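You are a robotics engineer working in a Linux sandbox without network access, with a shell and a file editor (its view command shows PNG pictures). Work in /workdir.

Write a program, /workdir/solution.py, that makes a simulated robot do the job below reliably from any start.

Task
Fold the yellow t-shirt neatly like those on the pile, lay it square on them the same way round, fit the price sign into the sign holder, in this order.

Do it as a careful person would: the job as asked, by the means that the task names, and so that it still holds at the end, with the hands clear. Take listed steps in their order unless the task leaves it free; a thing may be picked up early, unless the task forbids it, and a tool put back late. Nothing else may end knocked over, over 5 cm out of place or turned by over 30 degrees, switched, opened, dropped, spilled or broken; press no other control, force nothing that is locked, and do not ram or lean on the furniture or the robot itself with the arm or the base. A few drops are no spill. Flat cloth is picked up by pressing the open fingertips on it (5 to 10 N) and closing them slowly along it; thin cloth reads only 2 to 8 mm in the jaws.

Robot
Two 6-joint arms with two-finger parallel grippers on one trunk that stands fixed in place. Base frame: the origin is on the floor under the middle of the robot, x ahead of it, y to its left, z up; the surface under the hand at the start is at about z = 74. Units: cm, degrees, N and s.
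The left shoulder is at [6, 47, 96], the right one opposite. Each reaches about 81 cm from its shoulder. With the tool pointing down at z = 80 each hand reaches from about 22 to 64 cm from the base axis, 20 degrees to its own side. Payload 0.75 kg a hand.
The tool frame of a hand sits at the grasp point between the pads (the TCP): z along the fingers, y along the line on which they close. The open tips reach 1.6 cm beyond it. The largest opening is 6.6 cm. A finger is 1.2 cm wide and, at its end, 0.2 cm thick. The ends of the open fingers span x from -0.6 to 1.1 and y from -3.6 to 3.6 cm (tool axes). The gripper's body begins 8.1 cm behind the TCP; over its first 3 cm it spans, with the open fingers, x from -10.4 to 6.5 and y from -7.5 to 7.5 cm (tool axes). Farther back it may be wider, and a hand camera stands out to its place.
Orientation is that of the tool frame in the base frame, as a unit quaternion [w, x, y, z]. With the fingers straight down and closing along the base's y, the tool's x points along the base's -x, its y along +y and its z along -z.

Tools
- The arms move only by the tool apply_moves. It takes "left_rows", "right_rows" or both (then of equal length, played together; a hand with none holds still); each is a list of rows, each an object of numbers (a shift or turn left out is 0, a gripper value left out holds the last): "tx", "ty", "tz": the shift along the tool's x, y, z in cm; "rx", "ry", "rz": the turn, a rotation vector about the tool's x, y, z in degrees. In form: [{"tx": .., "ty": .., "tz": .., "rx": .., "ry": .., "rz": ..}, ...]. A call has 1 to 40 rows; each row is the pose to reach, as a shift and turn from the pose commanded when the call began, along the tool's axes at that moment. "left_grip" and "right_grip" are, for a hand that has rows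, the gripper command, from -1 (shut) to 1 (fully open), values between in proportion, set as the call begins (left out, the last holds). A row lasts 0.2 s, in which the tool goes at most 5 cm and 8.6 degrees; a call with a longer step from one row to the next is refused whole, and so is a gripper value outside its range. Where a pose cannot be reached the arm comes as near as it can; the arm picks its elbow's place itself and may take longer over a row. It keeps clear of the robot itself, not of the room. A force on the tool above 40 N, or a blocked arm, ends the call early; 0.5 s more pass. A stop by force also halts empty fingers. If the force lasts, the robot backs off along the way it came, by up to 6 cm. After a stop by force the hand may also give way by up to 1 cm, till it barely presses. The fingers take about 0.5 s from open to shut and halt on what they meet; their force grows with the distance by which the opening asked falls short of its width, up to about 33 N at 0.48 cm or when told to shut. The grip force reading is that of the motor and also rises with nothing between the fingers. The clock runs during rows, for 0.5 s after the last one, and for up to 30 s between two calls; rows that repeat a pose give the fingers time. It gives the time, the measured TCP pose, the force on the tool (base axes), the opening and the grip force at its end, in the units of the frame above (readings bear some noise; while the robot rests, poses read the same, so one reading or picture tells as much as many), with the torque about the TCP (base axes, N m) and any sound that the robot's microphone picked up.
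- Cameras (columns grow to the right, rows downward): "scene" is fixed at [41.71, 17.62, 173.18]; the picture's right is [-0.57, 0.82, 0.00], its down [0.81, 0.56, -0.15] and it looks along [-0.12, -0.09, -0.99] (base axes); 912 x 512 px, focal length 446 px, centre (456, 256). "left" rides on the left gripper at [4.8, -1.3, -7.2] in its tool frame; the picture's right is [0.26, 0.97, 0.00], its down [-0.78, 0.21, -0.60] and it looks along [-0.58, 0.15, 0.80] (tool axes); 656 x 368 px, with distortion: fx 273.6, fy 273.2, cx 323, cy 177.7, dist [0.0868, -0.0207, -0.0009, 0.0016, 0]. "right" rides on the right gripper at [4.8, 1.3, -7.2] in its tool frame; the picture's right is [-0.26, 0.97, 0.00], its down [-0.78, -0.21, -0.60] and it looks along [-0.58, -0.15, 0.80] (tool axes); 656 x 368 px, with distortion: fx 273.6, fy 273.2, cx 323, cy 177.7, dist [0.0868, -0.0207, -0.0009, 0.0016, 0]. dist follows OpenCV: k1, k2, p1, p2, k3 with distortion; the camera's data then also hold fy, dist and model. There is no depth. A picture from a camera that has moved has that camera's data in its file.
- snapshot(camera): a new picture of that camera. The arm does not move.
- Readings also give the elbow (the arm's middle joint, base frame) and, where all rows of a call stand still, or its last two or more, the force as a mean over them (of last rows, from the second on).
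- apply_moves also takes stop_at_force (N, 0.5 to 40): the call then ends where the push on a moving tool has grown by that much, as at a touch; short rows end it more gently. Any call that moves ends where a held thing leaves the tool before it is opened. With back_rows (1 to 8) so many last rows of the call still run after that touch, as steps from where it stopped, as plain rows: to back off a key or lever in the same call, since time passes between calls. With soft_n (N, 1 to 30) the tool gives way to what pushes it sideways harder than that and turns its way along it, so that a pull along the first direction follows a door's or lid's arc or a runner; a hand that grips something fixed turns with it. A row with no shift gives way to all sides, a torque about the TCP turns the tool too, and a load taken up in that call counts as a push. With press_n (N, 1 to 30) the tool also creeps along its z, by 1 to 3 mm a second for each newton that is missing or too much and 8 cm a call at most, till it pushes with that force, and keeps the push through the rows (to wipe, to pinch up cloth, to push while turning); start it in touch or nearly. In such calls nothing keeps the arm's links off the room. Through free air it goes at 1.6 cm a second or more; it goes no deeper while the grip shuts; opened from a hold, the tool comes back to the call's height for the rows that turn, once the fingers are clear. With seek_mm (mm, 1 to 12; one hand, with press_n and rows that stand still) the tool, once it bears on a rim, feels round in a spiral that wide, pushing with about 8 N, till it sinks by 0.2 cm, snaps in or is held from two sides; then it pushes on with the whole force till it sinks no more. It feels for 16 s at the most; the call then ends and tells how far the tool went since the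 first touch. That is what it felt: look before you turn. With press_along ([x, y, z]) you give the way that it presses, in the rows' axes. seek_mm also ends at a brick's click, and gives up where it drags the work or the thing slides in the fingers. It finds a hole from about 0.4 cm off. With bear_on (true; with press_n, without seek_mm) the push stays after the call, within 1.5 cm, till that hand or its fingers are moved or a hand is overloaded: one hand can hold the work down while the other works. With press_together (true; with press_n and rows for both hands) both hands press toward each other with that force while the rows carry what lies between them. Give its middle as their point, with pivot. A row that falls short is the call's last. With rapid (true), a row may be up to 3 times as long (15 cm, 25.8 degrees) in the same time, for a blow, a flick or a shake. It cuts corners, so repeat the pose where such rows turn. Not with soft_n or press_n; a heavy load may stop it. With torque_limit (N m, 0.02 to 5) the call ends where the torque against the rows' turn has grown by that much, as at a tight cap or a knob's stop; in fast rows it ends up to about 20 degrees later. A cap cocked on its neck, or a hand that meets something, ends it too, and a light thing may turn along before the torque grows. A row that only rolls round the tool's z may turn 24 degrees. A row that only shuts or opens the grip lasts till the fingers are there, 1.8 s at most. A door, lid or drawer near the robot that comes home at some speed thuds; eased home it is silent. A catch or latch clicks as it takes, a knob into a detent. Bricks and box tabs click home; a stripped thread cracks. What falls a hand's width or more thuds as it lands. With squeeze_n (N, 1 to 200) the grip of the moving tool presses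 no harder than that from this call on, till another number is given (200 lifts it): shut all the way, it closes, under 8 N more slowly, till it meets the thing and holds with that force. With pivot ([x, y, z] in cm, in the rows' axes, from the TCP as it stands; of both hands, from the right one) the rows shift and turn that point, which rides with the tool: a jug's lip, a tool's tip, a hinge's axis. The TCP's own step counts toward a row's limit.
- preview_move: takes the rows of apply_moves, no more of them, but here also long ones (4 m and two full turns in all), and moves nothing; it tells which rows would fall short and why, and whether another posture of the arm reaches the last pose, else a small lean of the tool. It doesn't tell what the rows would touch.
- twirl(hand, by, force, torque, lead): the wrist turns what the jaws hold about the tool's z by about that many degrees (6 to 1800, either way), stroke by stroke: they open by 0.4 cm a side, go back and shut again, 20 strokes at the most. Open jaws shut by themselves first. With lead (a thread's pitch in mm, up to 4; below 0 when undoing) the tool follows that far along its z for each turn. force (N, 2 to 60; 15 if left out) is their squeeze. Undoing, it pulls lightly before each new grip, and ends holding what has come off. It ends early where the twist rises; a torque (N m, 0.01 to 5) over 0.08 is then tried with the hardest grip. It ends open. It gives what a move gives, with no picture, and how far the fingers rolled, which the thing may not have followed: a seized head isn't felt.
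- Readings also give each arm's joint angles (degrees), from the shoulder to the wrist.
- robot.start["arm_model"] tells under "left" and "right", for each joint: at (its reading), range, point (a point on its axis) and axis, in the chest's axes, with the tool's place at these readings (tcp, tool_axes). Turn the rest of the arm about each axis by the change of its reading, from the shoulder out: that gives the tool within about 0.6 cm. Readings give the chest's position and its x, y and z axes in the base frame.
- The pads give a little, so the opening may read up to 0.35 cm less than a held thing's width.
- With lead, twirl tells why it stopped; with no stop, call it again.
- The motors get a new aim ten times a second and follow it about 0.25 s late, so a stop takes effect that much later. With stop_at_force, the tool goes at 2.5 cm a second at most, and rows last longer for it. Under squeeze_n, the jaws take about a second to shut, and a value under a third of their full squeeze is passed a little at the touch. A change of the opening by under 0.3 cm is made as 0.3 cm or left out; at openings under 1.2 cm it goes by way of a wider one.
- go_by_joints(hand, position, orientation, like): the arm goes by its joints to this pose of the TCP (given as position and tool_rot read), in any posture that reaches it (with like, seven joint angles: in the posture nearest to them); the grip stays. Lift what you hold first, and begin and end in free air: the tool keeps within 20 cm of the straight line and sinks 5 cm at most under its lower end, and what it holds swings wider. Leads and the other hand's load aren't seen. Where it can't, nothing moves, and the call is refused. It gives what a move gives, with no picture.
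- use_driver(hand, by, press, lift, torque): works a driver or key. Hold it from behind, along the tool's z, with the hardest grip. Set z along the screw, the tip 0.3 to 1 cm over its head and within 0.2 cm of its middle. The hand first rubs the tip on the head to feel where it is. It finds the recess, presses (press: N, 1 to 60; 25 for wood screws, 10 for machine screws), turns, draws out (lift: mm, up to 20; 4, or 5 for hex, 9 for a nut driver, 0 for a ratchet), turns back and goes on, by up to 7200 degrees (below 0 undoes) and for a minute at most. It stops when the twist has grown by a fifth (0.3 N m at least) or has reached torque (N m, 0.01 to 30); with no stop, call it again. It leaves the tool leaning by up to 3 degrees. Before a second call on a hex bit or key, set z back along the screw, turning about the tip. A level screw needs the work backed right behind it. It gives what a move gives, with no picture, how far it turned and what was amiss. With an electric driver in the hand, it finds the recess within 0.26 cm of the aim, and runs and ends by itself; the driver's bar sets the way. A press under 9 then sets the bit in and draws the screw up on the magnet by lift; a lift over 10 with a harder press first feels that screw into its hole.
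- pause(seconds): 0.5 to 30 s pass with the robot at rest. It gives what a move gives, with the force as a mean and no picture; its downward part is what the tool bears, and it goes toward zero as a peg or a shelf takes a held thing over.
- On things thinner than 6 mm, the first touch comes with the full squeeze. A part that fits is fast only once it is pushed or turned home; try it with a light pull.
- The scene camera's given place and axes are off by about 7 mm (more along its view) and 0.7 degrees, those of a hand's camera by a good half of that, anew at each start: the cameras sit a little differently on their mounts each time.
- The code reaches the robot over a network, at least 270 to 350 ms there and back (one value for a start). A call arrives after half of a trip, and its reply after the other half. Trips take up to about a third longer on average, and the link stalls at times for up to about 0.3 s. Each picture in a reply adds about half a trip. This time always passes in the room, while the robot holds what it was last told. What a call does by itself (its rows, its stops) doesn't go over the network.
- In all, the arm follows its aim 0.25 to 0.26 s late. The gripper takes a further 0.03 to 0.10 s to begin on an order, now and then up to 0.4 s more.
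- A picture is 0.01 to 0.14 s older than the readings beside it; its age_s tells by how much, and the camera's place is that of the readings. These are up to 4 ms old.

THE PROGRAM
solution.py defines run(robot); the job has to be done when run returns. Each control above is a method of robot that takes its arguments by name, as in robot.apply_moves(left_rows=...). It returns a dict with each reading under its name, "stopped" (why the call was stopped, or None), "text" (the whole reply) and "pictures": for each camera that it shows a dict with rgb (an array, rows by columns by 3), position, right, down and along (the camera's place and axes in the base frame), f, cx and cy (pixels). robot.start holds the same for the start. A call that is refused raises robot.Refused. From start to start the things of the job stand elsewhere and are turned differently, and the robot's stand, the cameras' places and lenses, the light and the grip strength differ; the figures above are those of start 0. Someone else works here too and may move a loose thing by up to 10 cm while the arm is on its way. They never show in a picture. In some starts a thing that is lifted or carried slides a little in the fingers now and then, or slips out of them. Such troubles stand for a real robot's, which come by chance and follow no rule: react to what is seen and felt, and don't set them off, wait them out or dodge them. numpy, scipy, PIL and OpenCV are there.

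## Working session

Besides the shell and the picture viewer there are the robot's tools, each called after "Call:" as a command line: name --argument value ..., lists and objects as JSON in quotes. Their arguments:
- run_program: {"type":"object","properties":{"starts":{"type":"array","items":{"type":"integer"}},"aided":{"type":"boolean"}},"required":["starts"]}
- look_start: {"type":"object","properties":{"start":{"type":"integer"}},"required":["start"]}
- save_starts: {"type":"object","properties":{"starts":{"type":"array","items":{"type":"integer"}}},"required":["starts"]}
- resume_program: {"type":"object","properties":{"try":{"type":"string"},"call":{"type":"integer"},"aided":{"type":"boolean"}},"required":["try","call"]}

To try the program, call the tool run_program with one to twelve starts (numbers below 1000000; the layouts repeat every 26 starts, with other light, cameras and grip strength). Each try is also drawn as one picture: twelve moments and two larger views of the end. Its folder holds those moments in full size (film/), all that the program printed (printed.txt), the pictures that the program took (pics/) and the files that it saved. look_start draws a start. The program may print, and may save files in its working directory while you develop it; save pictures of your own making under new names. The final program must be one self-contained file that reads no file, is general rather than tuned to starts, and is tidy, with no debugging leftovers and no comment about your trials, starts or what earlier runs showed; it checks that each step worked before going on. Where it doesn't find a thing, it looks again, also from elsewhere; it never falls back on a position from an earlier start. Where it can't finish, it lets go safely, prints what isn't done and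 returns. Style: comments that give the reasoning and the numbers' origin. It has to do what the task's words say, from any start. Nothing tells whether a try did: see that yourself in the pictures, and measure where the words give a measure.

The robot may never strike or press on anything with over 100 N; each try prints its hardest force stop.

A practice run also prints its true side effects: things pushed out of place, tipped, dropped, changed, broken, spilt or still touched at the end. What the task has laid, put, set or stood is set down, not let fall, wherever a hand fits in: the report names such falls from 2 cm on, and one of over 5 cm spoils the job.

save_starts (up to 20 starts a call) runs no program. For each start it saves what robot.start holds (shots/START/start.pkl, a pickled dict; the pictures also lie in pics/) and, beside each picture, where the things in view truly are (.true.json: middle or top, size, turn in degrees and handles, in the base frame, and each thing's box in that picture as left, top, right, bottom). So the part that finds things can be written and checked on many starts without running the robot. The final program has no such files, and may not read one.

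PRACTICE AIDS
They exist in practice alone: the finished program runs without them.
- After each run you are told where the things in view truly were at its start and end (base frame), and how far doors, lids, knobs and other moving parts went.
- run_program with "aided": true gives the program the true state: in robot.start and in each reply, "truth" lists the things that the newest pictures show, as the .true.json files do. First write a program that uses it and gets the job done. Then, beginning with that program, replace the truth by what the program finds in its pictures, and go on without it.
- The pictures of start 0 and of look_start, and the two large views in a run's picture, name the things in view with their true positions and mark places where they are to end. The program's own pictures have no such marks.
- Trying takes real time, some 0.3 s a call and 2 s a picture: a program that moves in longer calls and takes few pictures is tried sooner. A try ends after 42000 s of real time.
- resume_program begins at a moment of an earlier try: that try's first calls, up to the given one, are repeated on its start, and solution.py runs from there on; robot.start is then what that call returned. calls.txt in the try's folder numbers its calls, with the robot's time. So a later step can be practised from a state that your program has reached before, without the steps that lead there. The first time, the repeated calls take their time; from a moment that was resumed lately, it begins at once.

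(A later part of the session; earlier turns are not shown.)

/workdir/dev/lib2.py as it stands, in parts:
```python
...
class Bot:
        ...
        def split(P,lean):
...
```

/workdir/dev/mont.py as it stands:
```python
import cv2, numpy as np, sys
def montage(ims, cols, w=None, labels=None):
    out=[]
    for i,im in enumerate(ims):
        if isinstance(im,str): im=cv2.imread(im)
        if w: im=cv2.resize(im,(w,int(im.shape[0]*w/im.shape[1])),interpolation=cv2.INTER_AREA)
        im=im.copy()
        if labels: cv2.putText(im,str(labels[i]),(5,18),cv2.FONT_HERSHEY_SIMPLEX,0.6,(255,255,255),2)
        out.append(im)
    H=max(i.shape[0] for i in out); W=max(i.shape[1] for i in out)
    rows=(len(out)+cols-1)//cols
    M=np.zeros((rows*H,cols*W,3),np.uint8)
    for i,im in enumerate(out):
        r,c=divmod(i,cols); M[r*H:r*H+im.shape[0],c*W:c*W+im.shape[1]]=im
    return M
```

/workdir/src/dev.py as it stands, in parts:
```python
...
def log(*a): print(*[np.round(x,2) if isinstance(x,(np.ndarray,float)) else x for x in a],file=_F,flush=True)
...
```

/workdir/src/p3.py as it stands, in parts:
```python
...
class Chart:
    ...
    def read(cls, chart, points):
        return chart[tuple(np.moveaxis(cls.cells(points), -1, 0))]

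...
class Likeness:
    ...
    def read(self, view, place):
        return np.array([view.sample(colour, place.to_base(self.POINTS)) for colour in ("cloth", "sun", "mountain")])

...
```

```bash
cd /workdir && grep -n "" runs/043_start180/log.txt | sed -n '/DOUBLED PLAN/,/PACKET/p' | cut -c1-260
```

```text
131:DOUBLED PLAN (44.2 -0.2 h0.5) (55.5 -3.5 h0.5)
132:[103 carry t=209.7 w=1290] l [ 62.4  26.6 109.3] e[-0.2  0.4 -1.2] F[-7  3 -2] o0.26 g28.9 q[53  0 65 58] | r [ 40.7   9.5 109.9] e[ 0.3  0.6 -3.4] F[-1 -1 -2] o0.26 g29.1 q[34 -2 62 20] 
133:[104 carry t=213.4 w=1328] l [ 69.6  14.9 107.9] e[-0.   0.4 -1.3] F[-7  4 -2] o0.26 g28.1 q[ 37   0  42 117] | r [ 69.7 -13.2 110. ] e[ 0.   0.  -1.7] F[-5 -3 -2] o0.26 g29.5 q[ 36  -3  38 -62] 
134:[105 carry t=215.0 w=1346] l [ 69.7  14.8 102.2] e[ 0.1  0.2 -1. ] F[-7  5 -2] o0.26 g29.0 q[ 37   0  45 117] | r [ 69.6 -13.3 104.3] e[-0.2  0.  -1.5] F[-7 -4 -2] o0.26 g29.0 q[ 35  -2  44 -63] 
135:   miss [ 1.22 -0.33 -0.49] [ 0.99  0.62 -0.83]
136:[106 carry t=216.5 w=1363] l [68.6 15.2 97.3] e[ 0.2  0.3 -0.3] F[ 1 -1  0] o0.26 g29.1 q[ 38   0  50 117] | r [ 68.7 -14.   99.2] e[-0.1 -0.  -1.3] F[-7 -4 -2] o0.26 g28.9 q[ 35  -2  50 -63] 
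137:   miss [-0.05  0.17  0.42] [-0.08 -0.12 -0.09]
138:[107 carry t=218.2 w=1384] l [62.4 15.  89.3] e[-0.1  0.3 -3.5] F[ 7 -5  0] o0.26 g29.1 q[ 62   0  41 120] | r [ 62.9 -14.2  92.7] e[ 0.1 -0.2 -3.5] F[ 7  4 -1] o0.26 g28.9 q[ 54  -2  49 -60] 
139:   miss [-0.48  0.06 -3.71] [-0.11 -0.32 -2.81]
140:[108 carry t=219.8 w=1407] l [55.4 14.9 86.4] e[-0.1  0.4 -3. ] F[ 5 -3 -2] o0.26 g29.5 q[ 85  -1  28 125] | r [ 55.4 -14.   88.9] e[-0.1 -0.4 -3. ] F[ 5  3 -1] o0.26 g28.9 q[ 82  -3  33 -56] 
141:   miss [-0.04  0.06 -0.17] [-0.16 -0.1  -0.12]
142:[109 carry t=221.6 w=1434] l [48.9 14.9 81. ] e[-0.1  0.5 -2.5] F[ 4 -4 -2] o0.26 g29.2 q[102  -2  12 130] | r [ 48.7 -14.   83.6] e[-0.3 -0.5 -2.4] F[ 4  2 -1] o0.26 g28.8 q[100  -3  18 -52] 
143:   miss [-0.07  0.05 -0.07] [-0.24 -0.1   0.05]
144:[110 carry t=222.8 w=1456] l [46.5 14.6 79.6] e[-0.   0.3 -2.1] F[ 4 -3 -2] o0.26 g29.1 q[105  -2  12 132] | r [ 46.5 -14.   81.9] e[-0.3 -0.6 -2.2] F[ 3  3 -2] o0.26 g28.8 q[104  -2  15 -52] 
145:   miss [ 0.04 -0.23  0.24] [-0.01 -0.07  0.06]
146:[111 carry t=223.9 w=1472] l [44.3 15.  78.6] e[-0.   0.4 -2.2] F[ 3 -2 -2] o0.26 g28.7 q[108  -2  13 132] | r [ 44.2 -14.1  81.4] e[-0.3 -0.7 -2.1] F[ 3  2 -2] o0.26 g29.1 q[107  -3  15 -49] 
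147:   miss [-0.07  0.18 -0.35] [-0.09 -0.08 -0.01]
148:[112 leave_fold t=225.2 w=1494] l [44.2 15.  78.5] e[-0.1  0.5 -2.3] F[ 3 -2 -3] o2.48 g0.0 q[108  -2  13 133] | r [ 44.2 -14.   81.4] e[-0.4 -0.7 -2.1] F[ 3  2 -1] o2.54 g0.2 q[108  -3  14 -49] 
149:[113 leave_fold t=226.8 w=1503] l [40.8 15.2 79.5] e[-0.   0.7 -2.2] F[ 3 -3 -2] o2.48 g0.0 q[114  -9  12 143] | r [ 40.9 -14.1  82.5] e[-0.2 -0.6 -1.9] F[ 3  2 -1] o2.54 g0.2 q[114 -11  13 -39] 
150:[114 release t=227.8 w=1504] l [40.7 15.1 79.5] e[-0.1  0.6 -2.2] F[ 3 -3 -2] o2.48 g0.0 q[114  -9  12 143] | r [ 40.9 -14.1  82.5] e[-0.2 -0.6 -1.9] F[ 2  3 -1] o2.54 g0.0 q[114 -11  13 -39] 
151:[115 release t=229.3 w=1505] l [40.5 15.1 88.1] e[-0.3  0.6 -2.6] F[-1  1 -3] o2.48 g0.1 q[111  -5  26 138] | r [ 40.8 -14.   91.1] e[-0.4 -0.4 -2.3] F[-1  1 -1] o2.54 g0.0 q[109  -6  29 -44] 
152:[116 park t=230.5 w=1506] l [40.6 14.9 93.3] e[-0.1  0.4 -2.7] F[-1  0 -2] o2.48 g0.0 q[106  -4  36 137] | r [ 41.  -13.9  93.7] e[-0.2 -0.3 -2.3] F[ 0  0 -3] o2.54 g0.0 q[106  -6  34 -44] 
153:[117 park t=233.3 w=1508] l [ 32.2  62.  108.7] e[ 0.3  0.  -1.3] F[ 1  0 -2] o2.48 g0.2 q[95  0 96  0] 
154:[118 park t=235.8 w=1510] r [ 32.1 -62.1 108.8] e[ 0.2  0.  -1.2] F[ 1 -1 -2] o2.54 g0.0 q[95 -2 96  0] 
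155:  snap 119 scene ('own', [[64.1, 15.3, 75.0], [64.8, -14.6, 78.2], [56.8, -19.3, 71.9], [53.9, 21.2, 75.4]], [65.0, 1.8, 79.0], 79.9)
156:DOUBLED (44.2 -0.2 h0.5) (43.4 1.9 h1.4) [-0.83  2.01] 1.53 1.0 0.6669324
157:COLLAR [-0.2  0.2] 0.064
158:[120 hover t=241.8 w=1516] r [63.1 -5.6 91.8] e[-0.  -0.4 -1.2] F[-6 -4 -1] o2.54 g0.0 q[33 -2 52  0] | l [46.  -5.8 91.8] e[ 0.1  0.4 -1.2] F[-6  6 -1] o2.48 g0.0 q[36  0 65  0] 
159:  snap 121 scene ('own', [[64.1, 15.3, 75.0], [64.8, -14.6, 78.2], [56.8, -19.3, 71.9], [53.9, 21.2, 75.4]], [65.0, 1.8, 79.0], 79.9) ([56.0, -4.1], 1.0) ([55.8, -3.7], -1.0)
160:DISTURBED 0.0
161:[122 pinch t=244.8 w=1522] r [62.2 -5.9 81.8] e[-0.2 -0.  -0.7] F[1 1 1] o5.35 g0.1 q[41  5 43 -1] | l [45.  -5.6 81.9] e[ 0.1  0.2 -0.4] F[ 2 -1  1] o3.96 g0.0 q[ 58 -48  46  78] 
162:[123 pinch t=246.4 w=1557] r [62.3 -5.8 80.3] e[-0.3  0.  -0.1] F[-7 -4  5] o5.35 g0.0 q[41  5 42 -2] | l [44.8 -5.7 80.3] e[0.1 0.3 0.1] F[-2  6  7] o3.99 g0.4 q[ 58 -50  45  80] 
163:[124 pinch t=248.2 w=1597] r [62.4 -5.8 80.2] e[-0.2  0.  -0.1] F[-7 -5  7] o5.35 g0.0 q[41  5 42 -2] 
164:[125 pinch t=249.7 w=1629] r [62.5 -5.8 80. ] e[ 0.1 -0.1 -0.3] F[-2 -1  5] o1.19 g1.1 q[41  5 41 -2] 
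165:[126 shut_on_cloth t=251.2 w=1668] r [62.5 -5.7 79.9] e[0.1 0.1 0.2] F[-3 -3  8] o0.49 g7.8 q[41  6 40 -2] 
166:[127 shut_on_cloth t=252.8 w=1707] r [62.5 -5.7 79.9] e[0.1 0.1 0.2] F[-2 -1  9] o0.59 g1.3 q[41  6 40 -2] 
167:[128 shut_on_cloth t=254.1 w=1733] r [62.5 -5.7 79.9] e[0.1 0.1 0.2] F[-1 -2  8] o0.4 g28.7 q[41  6 40 -2] 
168:GRIP right [(0.49, 7.8), (0.4, 28.7)]
169:[129 pinch t=255.9 w=1779] l [44.9 -5.8 80.3] e[0.1 0.2 0. ] F[-3  6  7] o3.99 g1.3 q[ 58 -50  45  80] 
170:[130 pinch t=257.6 w=1829] l [44.8 -5.8 80.1] e[-0.   0.  -0.1] F[-2  4  5] o1.12 g0.8 q[ 57 -50  45  80] 
171:[131 shut_on_cloth t=259.4 w=1867] l [44.8 -5.9 80.1] e[ 0.  -0.1  0.2] F[-3  4  9] o0.26 g6.0 q[ 57 -50  45  81] 
172:[132 shut_on_cloth t=261.3 w=1907] l [44.9 -6.  80.1] e[ 0.  -0.2  0.3] F[-1 -1  2] o0.33 g0.6 q[ 58 -51  45  81] 
173:[133 shut_on_cloth t=262.3 w=1931] l [44.9 -5.9 80.2] e[ 0.  -0.2  0.3] F[ 0 -2  0] o0.2 g29.2 q[ 58 -51  45  81] 
174:GRIP left [(0.26, 6.0), (0.2, 29.2)]
175:HELD AT [ 2.38 -8.19 79.1 ] [19.79 -7.78 78.64] [-9.51 -2.74 79.1 ] [ 7.89 -2.05 78.64] {'right': np.float64(34.38282412551069), 'left': np.float64(-13.61717587448931)}
176:[134 carry t=264.4 w=1973] r [60.3 -6.3 86.1] e[-0.2 -0.3 -3.5] F[ 6  5 -2] o0.4 g28.8 q[47  4 47  0] 
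177:  snap 135 scene ('own', [[63.9, 13.9, 74.6], [62.5, -8.6, 80.2], [58.6, -18.0, 74.2], [53.5, 20.1, 75.2]], [63.9, -0.3, 81.8], 86.1) ([56.1, -4.1], 2.0) ([55.9, -3.7], -1.0)
178:HEM 18.62 7.0 0.4 [-2.21 -0.38  6.49]
179:[136 carry t=267.1 w=2021] l [45.6 -6.1 88.8] e[-0.4  0.1 -3.6] F[ 5 -4 -1] o0.2 g28.9 q[73 17 20 25] | r [60.7 -6.  89.6] e[-0.3 -0.3 -3. ] F[ 0 -1 -1] o0.4 g28.7 q[40 -8 53  6] 
180:[137 carry t=270.2 w=2067] l [ 48.9  -8.8 116.9] e[ 0.6  0.6 -1.8] F[-1  3 -1] o0.2 g28.6 q[39 10 35 33] | r [ 65.6  -8.3 113.9] e[ 0.1  1.1 -3.8] F[-2 -1 -1] o0.4 g29.1 q[36 -5 39  0] 
181:[138 carry t=271.5 w=2080] l [ 48.7  -9.1 113.1] e[ 0.4  0.3 -0.5] F[1 0 1] o0.2 g28.7 q[40  9 39 34] | r [ 65.3  -9.  112. ] e[-0.3  0.4 -0.7] F[0 1 2] o0.4 g28.6 q[37 -5 42  0] 
182:   miss [ 1.14 -0.92  0.21] [ 0.92  1.16 -0.05]
183:[139 carry t=273.1 w=2099] l [ 47.4  -8.1 107. ] e[ 0.3  0.3 -0.9] F[-3  5 -2] o0.2 g29.4 q[39  8 51 36] | r [ 64.4 -10.3 106. ] e[-0.3  0.4 -1.1] F[-7 -4 -3] o0.4 g29.0 q[37 -4 52 -2] 
184:   miss [-0.2   0.21 -0.73] [-0.17 -0.21 -0.78]
185:[140 carry t=274.8 w=2119] l [47.4 -3.8 99.6] e[ 0.1 -0.1 -3.4] F[ 7 -6  0] o0.2 g29.0 q[66 14 34 27] | r [ 64.5  -5.3 102. ] e[-0.2  0.1 -0.8] F[-3 -1 -1] o0.4 g28.7 q[38 -8 42  5] 
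186:   miss [-0.26 -0.45 -2.84] [ 0.08 -0.23  0.58]
187:[141 carry t=276.2 w=2136] l [47.5  1.2 97.6] e[-0.  -0.1 -3.1] F[ 6 -4  0] o0.2 g28.7 q[81 25 28 14] | r [64.2 -0.7 96.2] e[-0.4 -0.1 -1.4] F[-7 -5 -1] o0.4 g29.3 q[ 37 -13  33  13] 
188:   miss [-0.13  0.05  0.02] [-0.08 -0.11 -0.25]
189:[142 carry t=277.5 w=2156] l [47.6  5.1 97.7] e[ 0.  -0.2 -2.8] F[ 6 -4 -1] o0.2 g28.8 q[88 33 27  4] | r [64.2  3.6 96.5] e[-0.2 -0.  -1.6] F[-6 -6  0] o0.4 g28.6 q[ 34 -26  20  27] 
190:   miss [ 0.06 -0.09  0.09] [0.23 0.18 0.25]
191:[143 carry t=278.7 w=2173] l [47.6  9.1 97.6] e[ 0.  -0.2 -2.6] F[ 5 -4 -1] o0.2 g28.9 q[96 42 27 -8] | r [63.6  7.3 96.3] e[-0.2  0.  -1.5] F[-2 -3  3] o0.4 g29.3 q[ 24 -42  15  45] 
192:   miss [ 0.01 -0.04  0.01] [-0.18 -0.13  0.32]
193:[144 carry t=280.0 w=2191] l [47.6  9.2 95.8] e[ 0.1  0.2 -0.3] F[2 0 0] o0.2 g29.1 q[ 99  52  22 -20] | r [63.4  7.1 92.7] e[-0.3  0.3 -0.7] F[0 2 0] o0.4 g28.8 q[ 28 -43  15  47] 
194:   miss [0.07 0.38 2.33] [-0.49  0.01  0.73]
195:[145 carry t=281.3 w=2210] l [47.4  6.7 92. ] e[-0.1  0.7 -1. ] F[0 3 0] o0.2 g28.6 q[ 98  57  18 -22] | r [64.2  5.2 89.7] e[-0.7  0.6 -2.1] F[-1  3  0] o0.4 g28.8 q[ 31 -39  14  41] 
196:   miss [-0.2   0.51 -0.51] [ 0.26  0.76 -1.44]
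197:[146 carry t=282.8 w=2234] l [47.3  1.8 90.3] e[-0.3  0.4 -1.1] F[-2  4  1] o0.2 g29.0 q[ 89  48  16 -10] | r [63.9 -0.1 86.5] e[-0.7  0.1 -4.2] F[ 2  3 -2] o0.4 g28.3 q[ 38 -16  29  15] 
198:   miss [-0.16 -0.34  0.12] [-0.27 -0.65 -2.79]
199:[147 carry t=284.4 w=2269] l [46.7 -5.3 85. ] e[-0.3  0.3 -1. ] F[-3  3  1] o0.2 g29.3 q[76 33 13  8] | r [63.7 -6.8 85.3] e[-0.5  0.  -2.9] F[-3 -2 -2] o0.4 g29.1 q[34 -6 50  3] 
200:   miss [ 0.03 -0.08  0.42] [-0.01 -0.31  0.71]
201:[148 carry t=285.7 w=2296] l [46.2 -8.2 82.2] e[-0.3  0.3 -1.3] F[-3  4  2] o0.2 g29.2 q[68 24 12 18] | r [63.1 -9.5 81.5] e[-0.7 -0.2 -3.7] F[ 6  5 -1] o0.4 g29.0 q[46 -5 43  1] 
202:   miss [-0.07  0.01 -0.07] [-0.27 -0.24 -1.  ]
203:[149 carry t=286.8 w=2318] l [46.2 -8.3 82.2] e[-0.4  0.2 -1.3] F[-2  3  2] o0.2 g28.8 q[68 24 12 18] | r [63.3 -9.4 82.4] e[-0.8 -0.3 -3.6] F[-1 -1 -1] o0.4 g28.6 q[45 -5 44  1] 
204:   miss [-0.02 -0.07 -0.06] [-0.07 -0.12 -0.06]
205:[150 leave_fold t=288.1 w=2341] l [46.3 -8.3 82.2] e[-0.3  0.2 -1.3] F[-4  4  1] o2.51 g0.1 q[68 22 13 20] | r [63.4 -9.4 82.7] e[-0.7 -0.3 -3.3] F[-2 -1 -1] o2.48 g0.0 q[44 -5 45  1] 
206:[151 leave_fold t=289.5 w=2361] l [ 46.4 -11.8  83.3] e[-0.2  0.3 -1.1] F[-4  6  1] o2.51 g0.1 q[55 10 19 34] | r [ 63.5 -12.7  83.3] e[-0.6 -0.1 -3.6] F[ 6  4 -1] o2.48 g0.1 q[54 -4 40 -3] 
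207:[152 release t=290.5 w=2363] l [ 46.4 -11.9  83.4] e[-0.2  0.2 -1.1] F[-4  6  2] o2.51 g0.1 q[55 10 20 34] | r [ 63.5 -12.8  83.3] e[-0.6 -0.2 -3.6] F[ 5  4 -2] o2.48 g0.1 q[54 -3 40 -3] 
208:[153 release t=292.0 w=2364] l [ 46.3 -11.8  88.9] e[-0.3  0.3 -4.5] F[-1  1 -3] o2.51 g0.0 q[50  6 31 37] | r [ 63.9 -12.8  91.9] e[-0.3 -0.1 -4. ] F[ 0  0 -1] o2.48 g0.0 q[44 -3 54 -4] 
209:[154 park t=293.1 w=2365] l [ 46.4 -11.8  91.3] e[-0.2  0.2 -4.7] F[ 0  1 -2] o2.51 g0.1 q[47  6 35 38] | r [ 63.9 -12.8  92.4] e[-0.2 -0.1 -3.7] F[-1 -1 -2] o2.48 g0.1 q[44 -3 55 -4] 
210:[155 park t=295.9 w=2367] l [ 32.6  62.2 109.2] e[ 0.6  0.2 -0.9] F[3 1 1] o2.51 g0.0 q[94  0 96  0] 
211:[156 park t=298.0 w=2369] r [ 32.4 -62.3 109.3] e[ 0.5 -0.1 -0.8] F[ 3 -1  1] o2.48 g0.0 q[94 -2 96  0] 
212:  snap 157 scene ('own', [[67.0, -4.4, 78.4], [63.9, -4.0, 79.6], [58.3, 1.3, 80.6], [58.4, -3.8, 79.2]], [68.4, -4.1, 78.6], 83.4)
213:STATE laid {'name': 'yellow t-shirt', 'centre': [56.5, -2.6, 80.1], 'corners': [[65.6, -11.5, 78.4], [69.1, 3.0, 76.7], [46.4, 1.6, 79.2], [46.5, -10.3, 80.4]], 'top_z': 83.4, 'own_corners': [[67.0, -4.4, 78.4], [63.9, -4.0, 79.6], [58.3, 1.3, 80.6], [58.4
214:   REL [11.5, -1.0, 8.4, -0.6, 2.9, 4.7, 2.9, -0.4, 12.9, -0.7] [-9.0, -6.8, 10.1, -8.1, 13.7, 6.4, -9.0, 5.1] 83.4
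215:  snap 158 scene ('own', [[67.0, -4.4, 78.4], [63.9, -4.0, 79.6], [58.3, 1.3, 80.6], [58.4, -3.8, 79.2]], [68.4, -4.1, 78.6], 83.4)
216:PACKET [ 0.47 -1.87] -8.4 0.7812372 1.09
```

```bash
cd /workdir && cat > dev/np.py <<'E'
import glob,re,sys
def nums(s): return [float(x) for x in re.findall(r'-?\d+\.?\d*',s)]
rows=[]
for f in sorted(sum([glob.glob(f'runs/{r}_*/log.txt') for r in sys.argv[1:]],[])):
    L=open(f).read().split('\n')
    for i,l in enumerate(L):
        if l.startswith('HELD AT'):
            gl=[x for x in L[:i] if x.startswith('GRIP left')]; gr=[x for x in L[:i] if x.startswith('GRIP right')]
            d=[k for k,x in enumerate(L[:i]) if x.startswith('DOUBLED PLAN')][-1]
            sl=[x for x in L[:d] if x.startswith('GRIP left')][-1]; sr=[x for x in L[:d] if x.startswith('GRIP right')][-1]
            nl=len([x for x in L[d:i] if x.startswith('GRIP left')])
            db=[x for x in L[d:i] if x.startswith('DOUBLED (')][-1]
            rel=[x for x in L[i:] if x.startswith('   REL')]
            pk=[x for x in L[i:] if x.startswith('PACKET')]
            h=nums(l)
            print(f[5:8],f[14:-8].ljust(3),'seam %.2f %.2f'%(nums(sl)[-2],nums(sr)[-2]),'near %.2f x%d far %.2f'%(nums(gl[-1])[-2],nl,nums(gr[-1])[-2]),'at %.1f %.1f z%.1f pile %.1f %.1f'%(*h[:3],*h[6:8]),'dbl',nums(db)[6:9],nums(rel[0])[10:] if rel else '')
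            break
E
python3 dev/np.py 036 038 039 040 043
```

```text
Traceback (most recent call last):
  File "/workdir/dev/np.py", line 16, in <module>
    print(f[5:8],f[14:-8].ljust(3),'seam %.2f %.2f'%(nums(sl)[-2],nums(sr)[-2]),'near %.2f x%d far %.2f'%(nums(gl[-1])[-2],nl,nums(gr[-1])[-2]),'at %.1f %.1f z%.1f pile %.1f %.1f'%(*h[:3],*h[6:8]),'dbl',nums(db)[6:9],nums(rel[0])[10:] if rel else '')
                                                                                                                                                ~~~~~~~~~~~~~~~~~~~~~~~~~~~~~~~~~~~^~~~~~~~~~~~~~~~~
TypeError: not enough arguments for format string
```

```bash
cd /workdir && ls runs/043_start180/ runs/043_start180/film runs/043_start180/pics | head -80; cat dev/pk.py; cat dev/un.py
```

```text
runs/043_start180/:
calls.txt
film
film.png
log.txt
pics
printed.txt
snaps.pkl
solution.py

runs/043_start180/film:
00_0s.png
01_19s.png
02_50s.png
03_80s.png
04_105s.png
05_128s.png
06_178s.png
07_236s.png
08_298s.png
09_304s.png
10_337s.png
11_389s.png

runs/043_start180/pics:
000_left.json
000_left.png
000_right.json
000_right.png
000_scene.json
000_scene.png
003_scene.json
003_scene.png
006_scene.json
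006_scene.png
008_scene.json
008_scene.png
010_scene.json
010_scene.png
012_scene.json
012_scene.png
017_scene.json
017_scene.png
018_scene.json
018_scene.png
019_scene.json
019_scene.png
027_right.json
027_right.png
050_scene.json
050_scene.png
051_scene.json
051_scene.png
053_scene.json
053_scene.png
063_scene.json
063_scene.png
066_scene.json
066_scene.png
075_scene.json
075_scene.png
076_scene.json
076_scene.png
079_scene.json
079_scene.png
107_scene.json
107_scene.png
109_scene.json
109_scene.png
142_scene.json
142_scene.png
144_scene.json
144_scene.png
159_scene.json
159_scene.png
183_scene.json
183_scene.png
184_scene.json
184_scene.png
185_scene.json
"""pk.py run "starts" [pattern] [scale]: bare pile and packet in the pile's frame, calibrated camera"""
import sys,glob,re,json,numpy as np,cv2; sys.path.insert(0,'/workdir/dev')
from mont import montage
src=''.join(open(f'/workdir/src/p{i}.py').read() for i in(1,2,3)); log=lambda *a:None; exec(src)
def load(f):
    p=json.load(open(f[:-4]+'.json')); p['rgb']=cv2.imread(f)[...,::-1].copy(); return p
def nums(s): return [float(x) for x in re.findall(r'-?\d+\.?\d*(?:e[-+]?\d+)?',s)]
def shots(d):
    fs=sorted(glob.glob(d+'/pics/*_scene.png')); lines=open(d+'/log.txt').read().split('\n')
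    cnt=np.cumsum([bool(re.match(r'  snap \d+ scene',l)) for l in lines]); off=len(fs)-1-cnt[-1]
    c=nums(next(l for l in lines if l.startswith('CAL'))); err=(np.array(c[1:4]),Rot.from_rotvec(c[4:7],degrees=True))
    def get(pat,k=0,dd=0):
        hits=[i for i,l in enumerate(lines) if re.search(pat,l)]
        if not hits or k>=len(hits): return None
        p=load(fs[cnt[hits[k]]+off+dd]); v=View(p,*err); v.rgb=p['rgb']; return v
    return lines,get
def rect(v,P,z,s,R=(16,16)):
    g=np.stack(np.meshgrid(np.arange(R[0],-R[0],-1/s),np.arange(R[1],-R[1],-1/s),z,indexing='ij'),-1)[:,:,0]
    uv=v.project(P.to_base(g)).astype(np.float32); im=cv2.remap(v.rgb,uv[...,0],uv[...,1],cv2.INTER_CUBIC)[...,::-1].copy()
    for m,c in((0,(255,255,255)),(2.5,(0,0,255))):
        cv2.rectangle(im,(int((R[1]-9.45-m)*s),int((R[0]-11.45-m)*s)),(int((R[1]+9.45+m)*s),int((R[0]+11.45+m)*s)),c,1)
    return im
def pile_of(lines):
    l=next(l for l in lines if l.startswith('DOUBLED PLAN')); q=nums(l); F=Place(vec(q[0],q[1],0),q[2]); return Place(vec(q[3],q[4],0),q[5]) if len(q)>3 else Place(F(11.2,-3.3),q[2])
if __name__=='__main__':
    run=sys.argv[1]; pat=sys.argv[3] if len(sys.argv)>3 else '^STATE laid'; s=float(sys.argv[4]) if len(sys.argv)>4 else 11; L=[]
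    for n in sys.argv[2].split():
        lines,get=shots(f'/workdir/runs/{run}_start{n}')
        try: P=pile_of(lines)
        except StopIteration: continue
        for p in pat.split(';'):
            v=get(p)
            if v: L.append((rect(v,P,77.5 if 'FLAT' in p else 79.8,s,(16,23 if 'DOUBLED' in p else 16)),n))
    cv2.imwrite('/workdir/view/a.jpg',montage([a for a,_ in L],int(sys.argv[5]) if len(sys.argv)>5 else 6,None,[b for _,b in L]))
"""un.py run "starts" what(flat,doubled,packet,end) [scale] [cols]: pictures of an unaided run in the pile's frame."""
import sys,glob,re,json,pickle,os,numpy as np,cv2; sys.path.insert(0,'/workdir/dev')
from mont import montage
from pk import *
def V(f):
    p=load(f); v=View(p); v.rgb=p['rgb']; return v
def stages(d):
    if os.path.exists(d+'/un.pkl'): return pickle.load(open(d+'/un.pkl','rb'))
    fs=sorted(glob.glob(d+'/pics/*_scene.png')); num=[int(f.split('/')[-1][:3]) for f in fs]
    rights=[int(f.split('/')[-1][:3]) for f in glob.glob(d+'/pics/*_right.png')]
    gaps=[i for i in range(1,len(fs)) if num[i]-num[i-1]>=20 and not any(num[i-1]<r<num[i] for r in rights)]
    out={'end':fs[-1]}
    if gaps:
        g=gaps[0]; P=None
        for k in (g-2,g-3,g-1):
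            P=find_pile(V(fs[k]))
            if P: break
        out.update(pile=(P.origin,P.heading),bare=fs[k],flat=fs[g])
        if len(gaps)>1: out['doubled']=fs[gaps[1]]
        if len(gaps)>2: out['packet']=fs[gaps[-1]]
    pickle.dump(out,open(d+'/un.pkl','wb')); return out
if __name__=='__main__':
    run=sys.argv[1]; s=float(sys.argv[4]) if len(sys.argv)>4 else 11; L=[]
    for n in sys.argv[2].split():
        S=stages(f'/workdir/runs/{run}_start{n}')
        for w in sys.argv[3].split(','):
            if w not in S or 'pile' not in S: continue
            P=Place(*S['pile']); v=V(S[w])
            if w=='flat': im=rect(v,Place(P(3,22),P.heading),74.5,s/2,(36,36))
            else: im=rect(v,P,77.5 if w=='bare' else 79.8,s,(16,23 if w=='doubled' else 16))
            L.append((im,n))
    cv2.imwrite('/workdir/view/a.jpg',montage([a for a,_ in L],int(sys.argv[5]) if len(sys.argv)>5 else 6,None,[b for _,b in L]))
```

```bash
cd /workdir && sed -i "s/h=nums(l)/h=nums(l.split('{')[0])+[0]*9/" dev/np.py && python3 dev/np.py 038 039 040 043; python3 dev/pk.py 043 "180 157 174 160" "^DOUBLED \(;^STATE laid" 13 4
```

```text
038 104 seam 0.30 0.34 near 0.19 x1 far 0.38 at 3.0 -8.0 z78.8 pile 0.0 0.0 dbl [-1.62, 1.12, 1.56] [-10.6, -6.5, 9.8, -5.8, 10.5, 8.5, -11.3, 7.8, 82.3]
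038 107 seam 0.27 0.29 near 0.29 x1 far 0.40 at 4.2 -8.1 z79.1 pile 0.0 0.0 dbl [-2.33, 1.75, 5.2] [-11.2, -7.2, 8.6, -7.5, 9.5, 8.5, -13.1, 7.7, 82.2]
038 112 seam 0.34 0.23 near 0.32 x1 far 0.40 at 2.8 -8.0 z78.7 pile 0.0 0.0 dbl [-0.68, 0.84, -0.38] [-9.3, -8.4, 8.5, -7.2, 7.3, 9.5, -13.0, 9.8, 83.4]
038 117 seam 0.19 0.30 near 0.22 x1 far 0.42 at 2.3 -7.7 z79.2 pile 0.0 0.0 dbl [-0.5, 1.11, -4.57] [-10.3, -6.2, 9.4, -6.6, 10.1, 8.8, -9.9, 6.3, 83.5]
038 120 seam 0.27 0.34 near 0.29 x1 far 0.43 at 2.4 -8.0 z79.4 pile 0.0 0.0 dbl [-0.61, 0.38, -1.52] [-10.5, -5.9, 8.8, -6.7, 7.7, 8.6, -13.1, 8.3, 82.0]
038 123 seam 0.20 0.30 near 0.23 x1 far 0.53 at 3.1 -7.9 z79.3 pile 0.0 0.0 dbl [-0.98, 3.14, -2.37] [-10.7, -4.6, 9.3, -6.7, 12.3, 6.2, -9.1, 8.1, 82.5]
038 127 seam 0.24 0.33 near 0.21 x1 far 0.35 at 3.3 -8.0 z78.5 pile 0.0 0.0 dbl [-1.21, -0.47, -1.94] [-10.1, -6.9, 10.3, -6.4, 11.6, 8.6, -11.4, 9.2, 82.3]
038 129 seam 0.24 0.31 near 0.31 x1 far 0.37 at 3.2 -8.0 z78.7 pile 0.0 0.0 dbl [-1.27, 0.82, 1.69] [-9.7, -7.3, 11.1, -4.8, 9.8, 10.3, -11.4, 10.1, 82.9]
038 135 seam 0.34 0.27 near 0.29 x1 far 0.45 at 2.3 -7.8 z79.2 pile 0.0 0.0 dbl [-0.16, 1.46, -0.21] [-10.9, -5.9, 8.4, -6.8, 7.8, 10.2, -12.7, 7.2, 82.8]
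039 107 seam 0.27 0.32 near 0.34 x1 far 0.29 at 3.5 -8.5 z79.2 pile -8.9 -3.6 dbl [-1.42, 1.13, 2.01] [-10.2, -7.1, 9.9, -6.7, 8.8, 7.9, -12.7, 7.9, 82.3]
039 112 seam 0.32 0.27 near 0.32 x1 far 0.32 at 2.7 -8.6 z78.7 pile -9.2 -3.2 dbl [-0.66, 1.67, -0.02] [-9.1, -8.5, 8.4, -7.5, 8.2, 10.1, -13.4, 7.4, 82.8]
039 117 seam 0.32 0.29 near 0.38 x1 far 0.35 at 2.4 -8.2 z79.4 pile -9.4 -3.3 dbl [-0.27, 1.3, -3.6] [-9.9, -8.0, 8.5, -9.4, 8.3, 9.4, -11.3, 6.4, 82.3]
039 120 seam 0.21 0.24 near 0.21 x1 far 0.31 at 2.4 -8.5 z79.5 pile -8.9 -3.4 dbl [0.02, 1.44, -1.37] [-10.0, -6.9, 12.5, -5.3, 12.0, 8.8, -9.1, 7.0, 82.5]
039 121 seam 0.29 0.29 near 0.23 x1 far 0.27 at 2.5 -8.5 z79.0 pile -9.6 -4.8 dbl [-0.71, 0.08, -2.73] [-10.1, -8.4, 8.5, -7.9, 8.9, 10.7, -11.7, 10.2, 82.6]
039 122 seam 0.31 0.29 near 0.26 x1 far 0.43 at 3.5 -8.8 z78.9 pile -9.4 -5.1 dbl [-1.53, 0.09, -1.7] [-10.6, -7.8, 9.1, -8.8, 10.7, 10.0, -9.6, 11.5, 82.1]
039 123 seam 0.20 0.28 near 0.23 x1 far 0.38 at 3.7 -8.5 z79.3 pile -9.4 -3.7 dbl [-1.73, 1.22, -1.36] [-10.7, -7.3, 11.9, -5.2, 11.9, 7.8, -11.9, 8.4, 82.4]
039 125 seam 0.32 0.29 near 0.42 x1 far 0.34 at 2.3 -8.6 z79.0 pile -9.0 -3.0 dbl [0.06, 1.97, -1.63] [-11.2, -7.1, 8.4, -8.2, 6.7, 10.1, -13.5, 8.8, 83.5]
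039 127 seam 0.19 0.33 near 0.32 x1 far 0.36 at 2.9 -8.3 z78.5 pile -9.1 -4.5 dbl [-0.77, 0.14, 0.21] [-9.8, -9.1, 9.7, -7.9, 9.9, 10.8, -12.0, 8.5, 82.5]
039 135 seam 0.34 0.18 near 0.23 x1 far 0.29 at 2.2 -8.6 z79.1 pile -9.2 -4.4 dbl [-0.17, 0.5, -0.29] [-11.4, -5.5, 10.6, -6.1, 7.9, 10.1, -8.6, 9.7, 82.6]
040 108 seam 0.32 0.32 near 0.25 x1 far 0.27 at 2.8 -8.4 z79.4 pile -9.7 -4.5 dbl [-1.04, 0.56, -3.01] [-10.7, -7.0, 9.9, -6.8, 9.7, 8.6, -11.8, 7.1, 82.3]
040 110 seam 0.31 0.33 near 0.29 x1 far 0.32 at 3.2 -8.2 z79.7 pile -9.7 -5.4 dbl [-1.31, -0.41, -4.23] [-10.3, -7.4, 9.1, -8.4, 7.9, 7.9, -13.0, 4.8, 81.9]
040 112 seam 0.32 0.27 near 0.19 x1 far 0.38 at 2.4 -8.3 z78.7 pile -9.5 -4.0 dbl [-0.4, 0.99, -3.72] [-9.1, -7.2, 10.4, -6.2, 7.8, 8.8, -12.9, 7.2, 82.2]
040 113 seam 0.28 0.32 near 0.28 x1 far 0.42 at 2.9 -8.1 z79.0 pile -8.7 -3.6 dbl [-0.37, 1.11, -0.31] [-9.0, -8.4, 9.8, -8.6, 9.8, 10.1, -11.8, 7.9, 83.4]
040 117 seam 0.30 0.30 near 0.37 x1 far 0.42 at 2.6 -8.0 z79.4 pile -9.6 -3.2 dbl [-0.65, 1.48, -3.66] [-10.2, -6.8, 9.2, -6.3, 9.4, 10.3, -11.3, 7.9, 82.2]
040 118 seam 0.29 0.32 near 0.32 x1 far 0.28 at 2.6 -8.2 z79.3 pile -9.3 -3.2 dbl [-0.81, 1.6, 0.39] [-10.5, -6.1, 8.7, -7.8, 7.2, 10.8, -13.3, 8.9, 82.1]
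040 119 seam 0.33 0.22 near 0.26 x1 far 0.33 at 2.4 -8.2 z78.8 pile -9.1 -2.9 dbl [-0.53, 1.84, 1.91] [-9.0, -7.3, 8.5, -7.6, 10.9, 9.1, -10.8, 7.4, 82.9]
040 122 seam 0.31 0.22 near 0.31 x1 far 0.38 at 2.9 -8.2 z78.9 pile -9.0 -3.7 dbl [-0.84, 1.05, 1.11] [-9.9, -7.0, 9.2, -7.6, 10.0, 10.1, -11.6, 8.3, 82.5]
040 123 seam 0.25 0.30 near 0.33 x1 far 0.28 at 3.3 -8.4 z79.4 pile -9.5 -2.9 dbl [-1.53, 2.12, -1.07] [-9.5, -7.6, 9.1, -7.4, 6.2, 8.1, -14.1, 5.4, 82.0]
040 124 seam 0.34 0.38 near 0.34 x1 far 0.41 at 2.7 -8.1 z79.4 pile -9.3 -3.2 dbl [-0.69, 1.55, -2.39] [-8.6, -8.6, 9.4, -9.2, 7.0, 9.5, -13.0, 6.9, 83.0]
040 126 seam 0.26 0.29 near 0.20 x1 far 0.26 at 2.4 -8.0 z79.0 pile -9.3 -3.9 dbl [-0.02, 0.82, -4.76] [-9.3, -7.8, 9.4, -7.1, 10.7, 9.7, -11.6, 7.5, 83.0]
040 135 seam 0.32 0.24 near 0.32 x1 far 0.39 at 2.2 -8.4 z79.3 pile -8.9 -4.3 dbl [0.08, 0.61, -0.11] [-10.9, -5.8, 9.1, -6.7, 8.5, 9.9, -12.7, 6.3, 82.2]
043 157 seam 0.34 0.31 near 0.34 x2 far 0.26 at 5.7 -8.2 z78.4 pile -8.0 -3.9 dbl [-2.51, 0.93, -0.36] [-7.7, -9.1, 12.0, -7.3, 12.6, 7.7, -10.2, 9.1, 82.6]
043 158 seam 0.23 0.29 near 0.29 x1 far 0.33 at 2.5 -8.4 z79.8 pile -9.3 -5.5 dbl [-0.22, -0.37, -4.43] [-9.6, -8.3, 8.8, -10.0, 8.8, 9.2, -12.4, 8.5, 81.6]
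043 160 seam 0.34 0.31 near 0.41 x1 far 0.31 at 2.2 -8.6 z79.4 pile -8.8 -3.8 dbl [-0.16, 1.29, 4.21] [-11.0, -8.2, 8.1, -11.0, 9.4, 9.0, -10.7, 8.3, 81.3]
043 161 seam 0.27 0.21 near 0.30 x1 far 0.27 at 2.7 -8.1 z79.2 pile -9.2 -3.3 dbl [-0.61, 1.49, -1.9] [-10.4, -8.1, 8.6, -8.8, 9.4, 9.8, -11.4, 6.6, 81.9]
043 169 seam 0.34 0.30 near 0.29 x1 far 0.40 at 2.4 -8.0 z79.3 pile -9.7 -3.1 dbl [-0.58, 1.61, -2.77] [-9.5, -8.6, 10.1, -9.0, 11.0, 8.6, -10.2, 7.3, 82.1]
043 172 seam 0.29 0.35 near 0.29 x1 far 0.31 at 2.4 -8.4 z79.6 pile -8.6 -5.5 dbl [0.18, -0.54, 0.49] [-10.1, -6.9, 10.1, -6.7, 9.9, 8.1, -11.3, 8.5, 82.2]
043 173 seam 0.30 0.32 near 0.32 x1 far 0.38 at 2.7 -7.7 z79.0 pile -8.8 -5.0 dbl [-0.08, -0.58, -2.44] [-9.7, -8.0, 9.3, -8.2, 9.2, 11.4, -11.6, 8.8, 82.3]
043 174 seam 0.29 0.20 near 0.16 x2 far 0.53 at 3.4 -8.2 z78.1 pile -8.9 -2.5 dbl [-0.63, 2.44, -5.29] [-8.2, -7.6, 9.0, -9.0, 11.8, 9.4, -10.1, 6.4, 82.2]
043 175 seam 0.32 0.21 near 0.29 x1 far 0.36 at 1.8 -8.5 z79.3 pile -9.5 -3.3 dbl [0.19, 1.9, -3.72] [-9.8, -8.4, 7.5, -9.7, 8.6, 8.8, -12.8, 9.2, 81.8]
043 180 seam 0.26 0.30 near 0.20 x1 far 0.40 at 2.4 -8.2 z79.1 pile -9.5 -2.7 dbl [-0.83, 2.01, 1.53] [-9.0, -6.8, 10.1, -8.1, 13.7, 6.4, -9.0, 5.1, 83.4]
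043 181 seam 0.32 0.28 near 0.24 x1 far 0.44 at 2.1 -7.9 z78.6 pile -9.6 -3.2 dbl [-0.36, 1.28, -1.41] 
043 199 seam 0.35 0.30 near 0.19 x1 far 0.38 at 1.8 -8.2 z78.2 pile -9.6 -3.7 dbl [-0.26, 1.11, 0.29] [-10.2, -7.3, 11.2, -5.2, 10.4, 10.0, -11.0, 7.2, 81.9]
```

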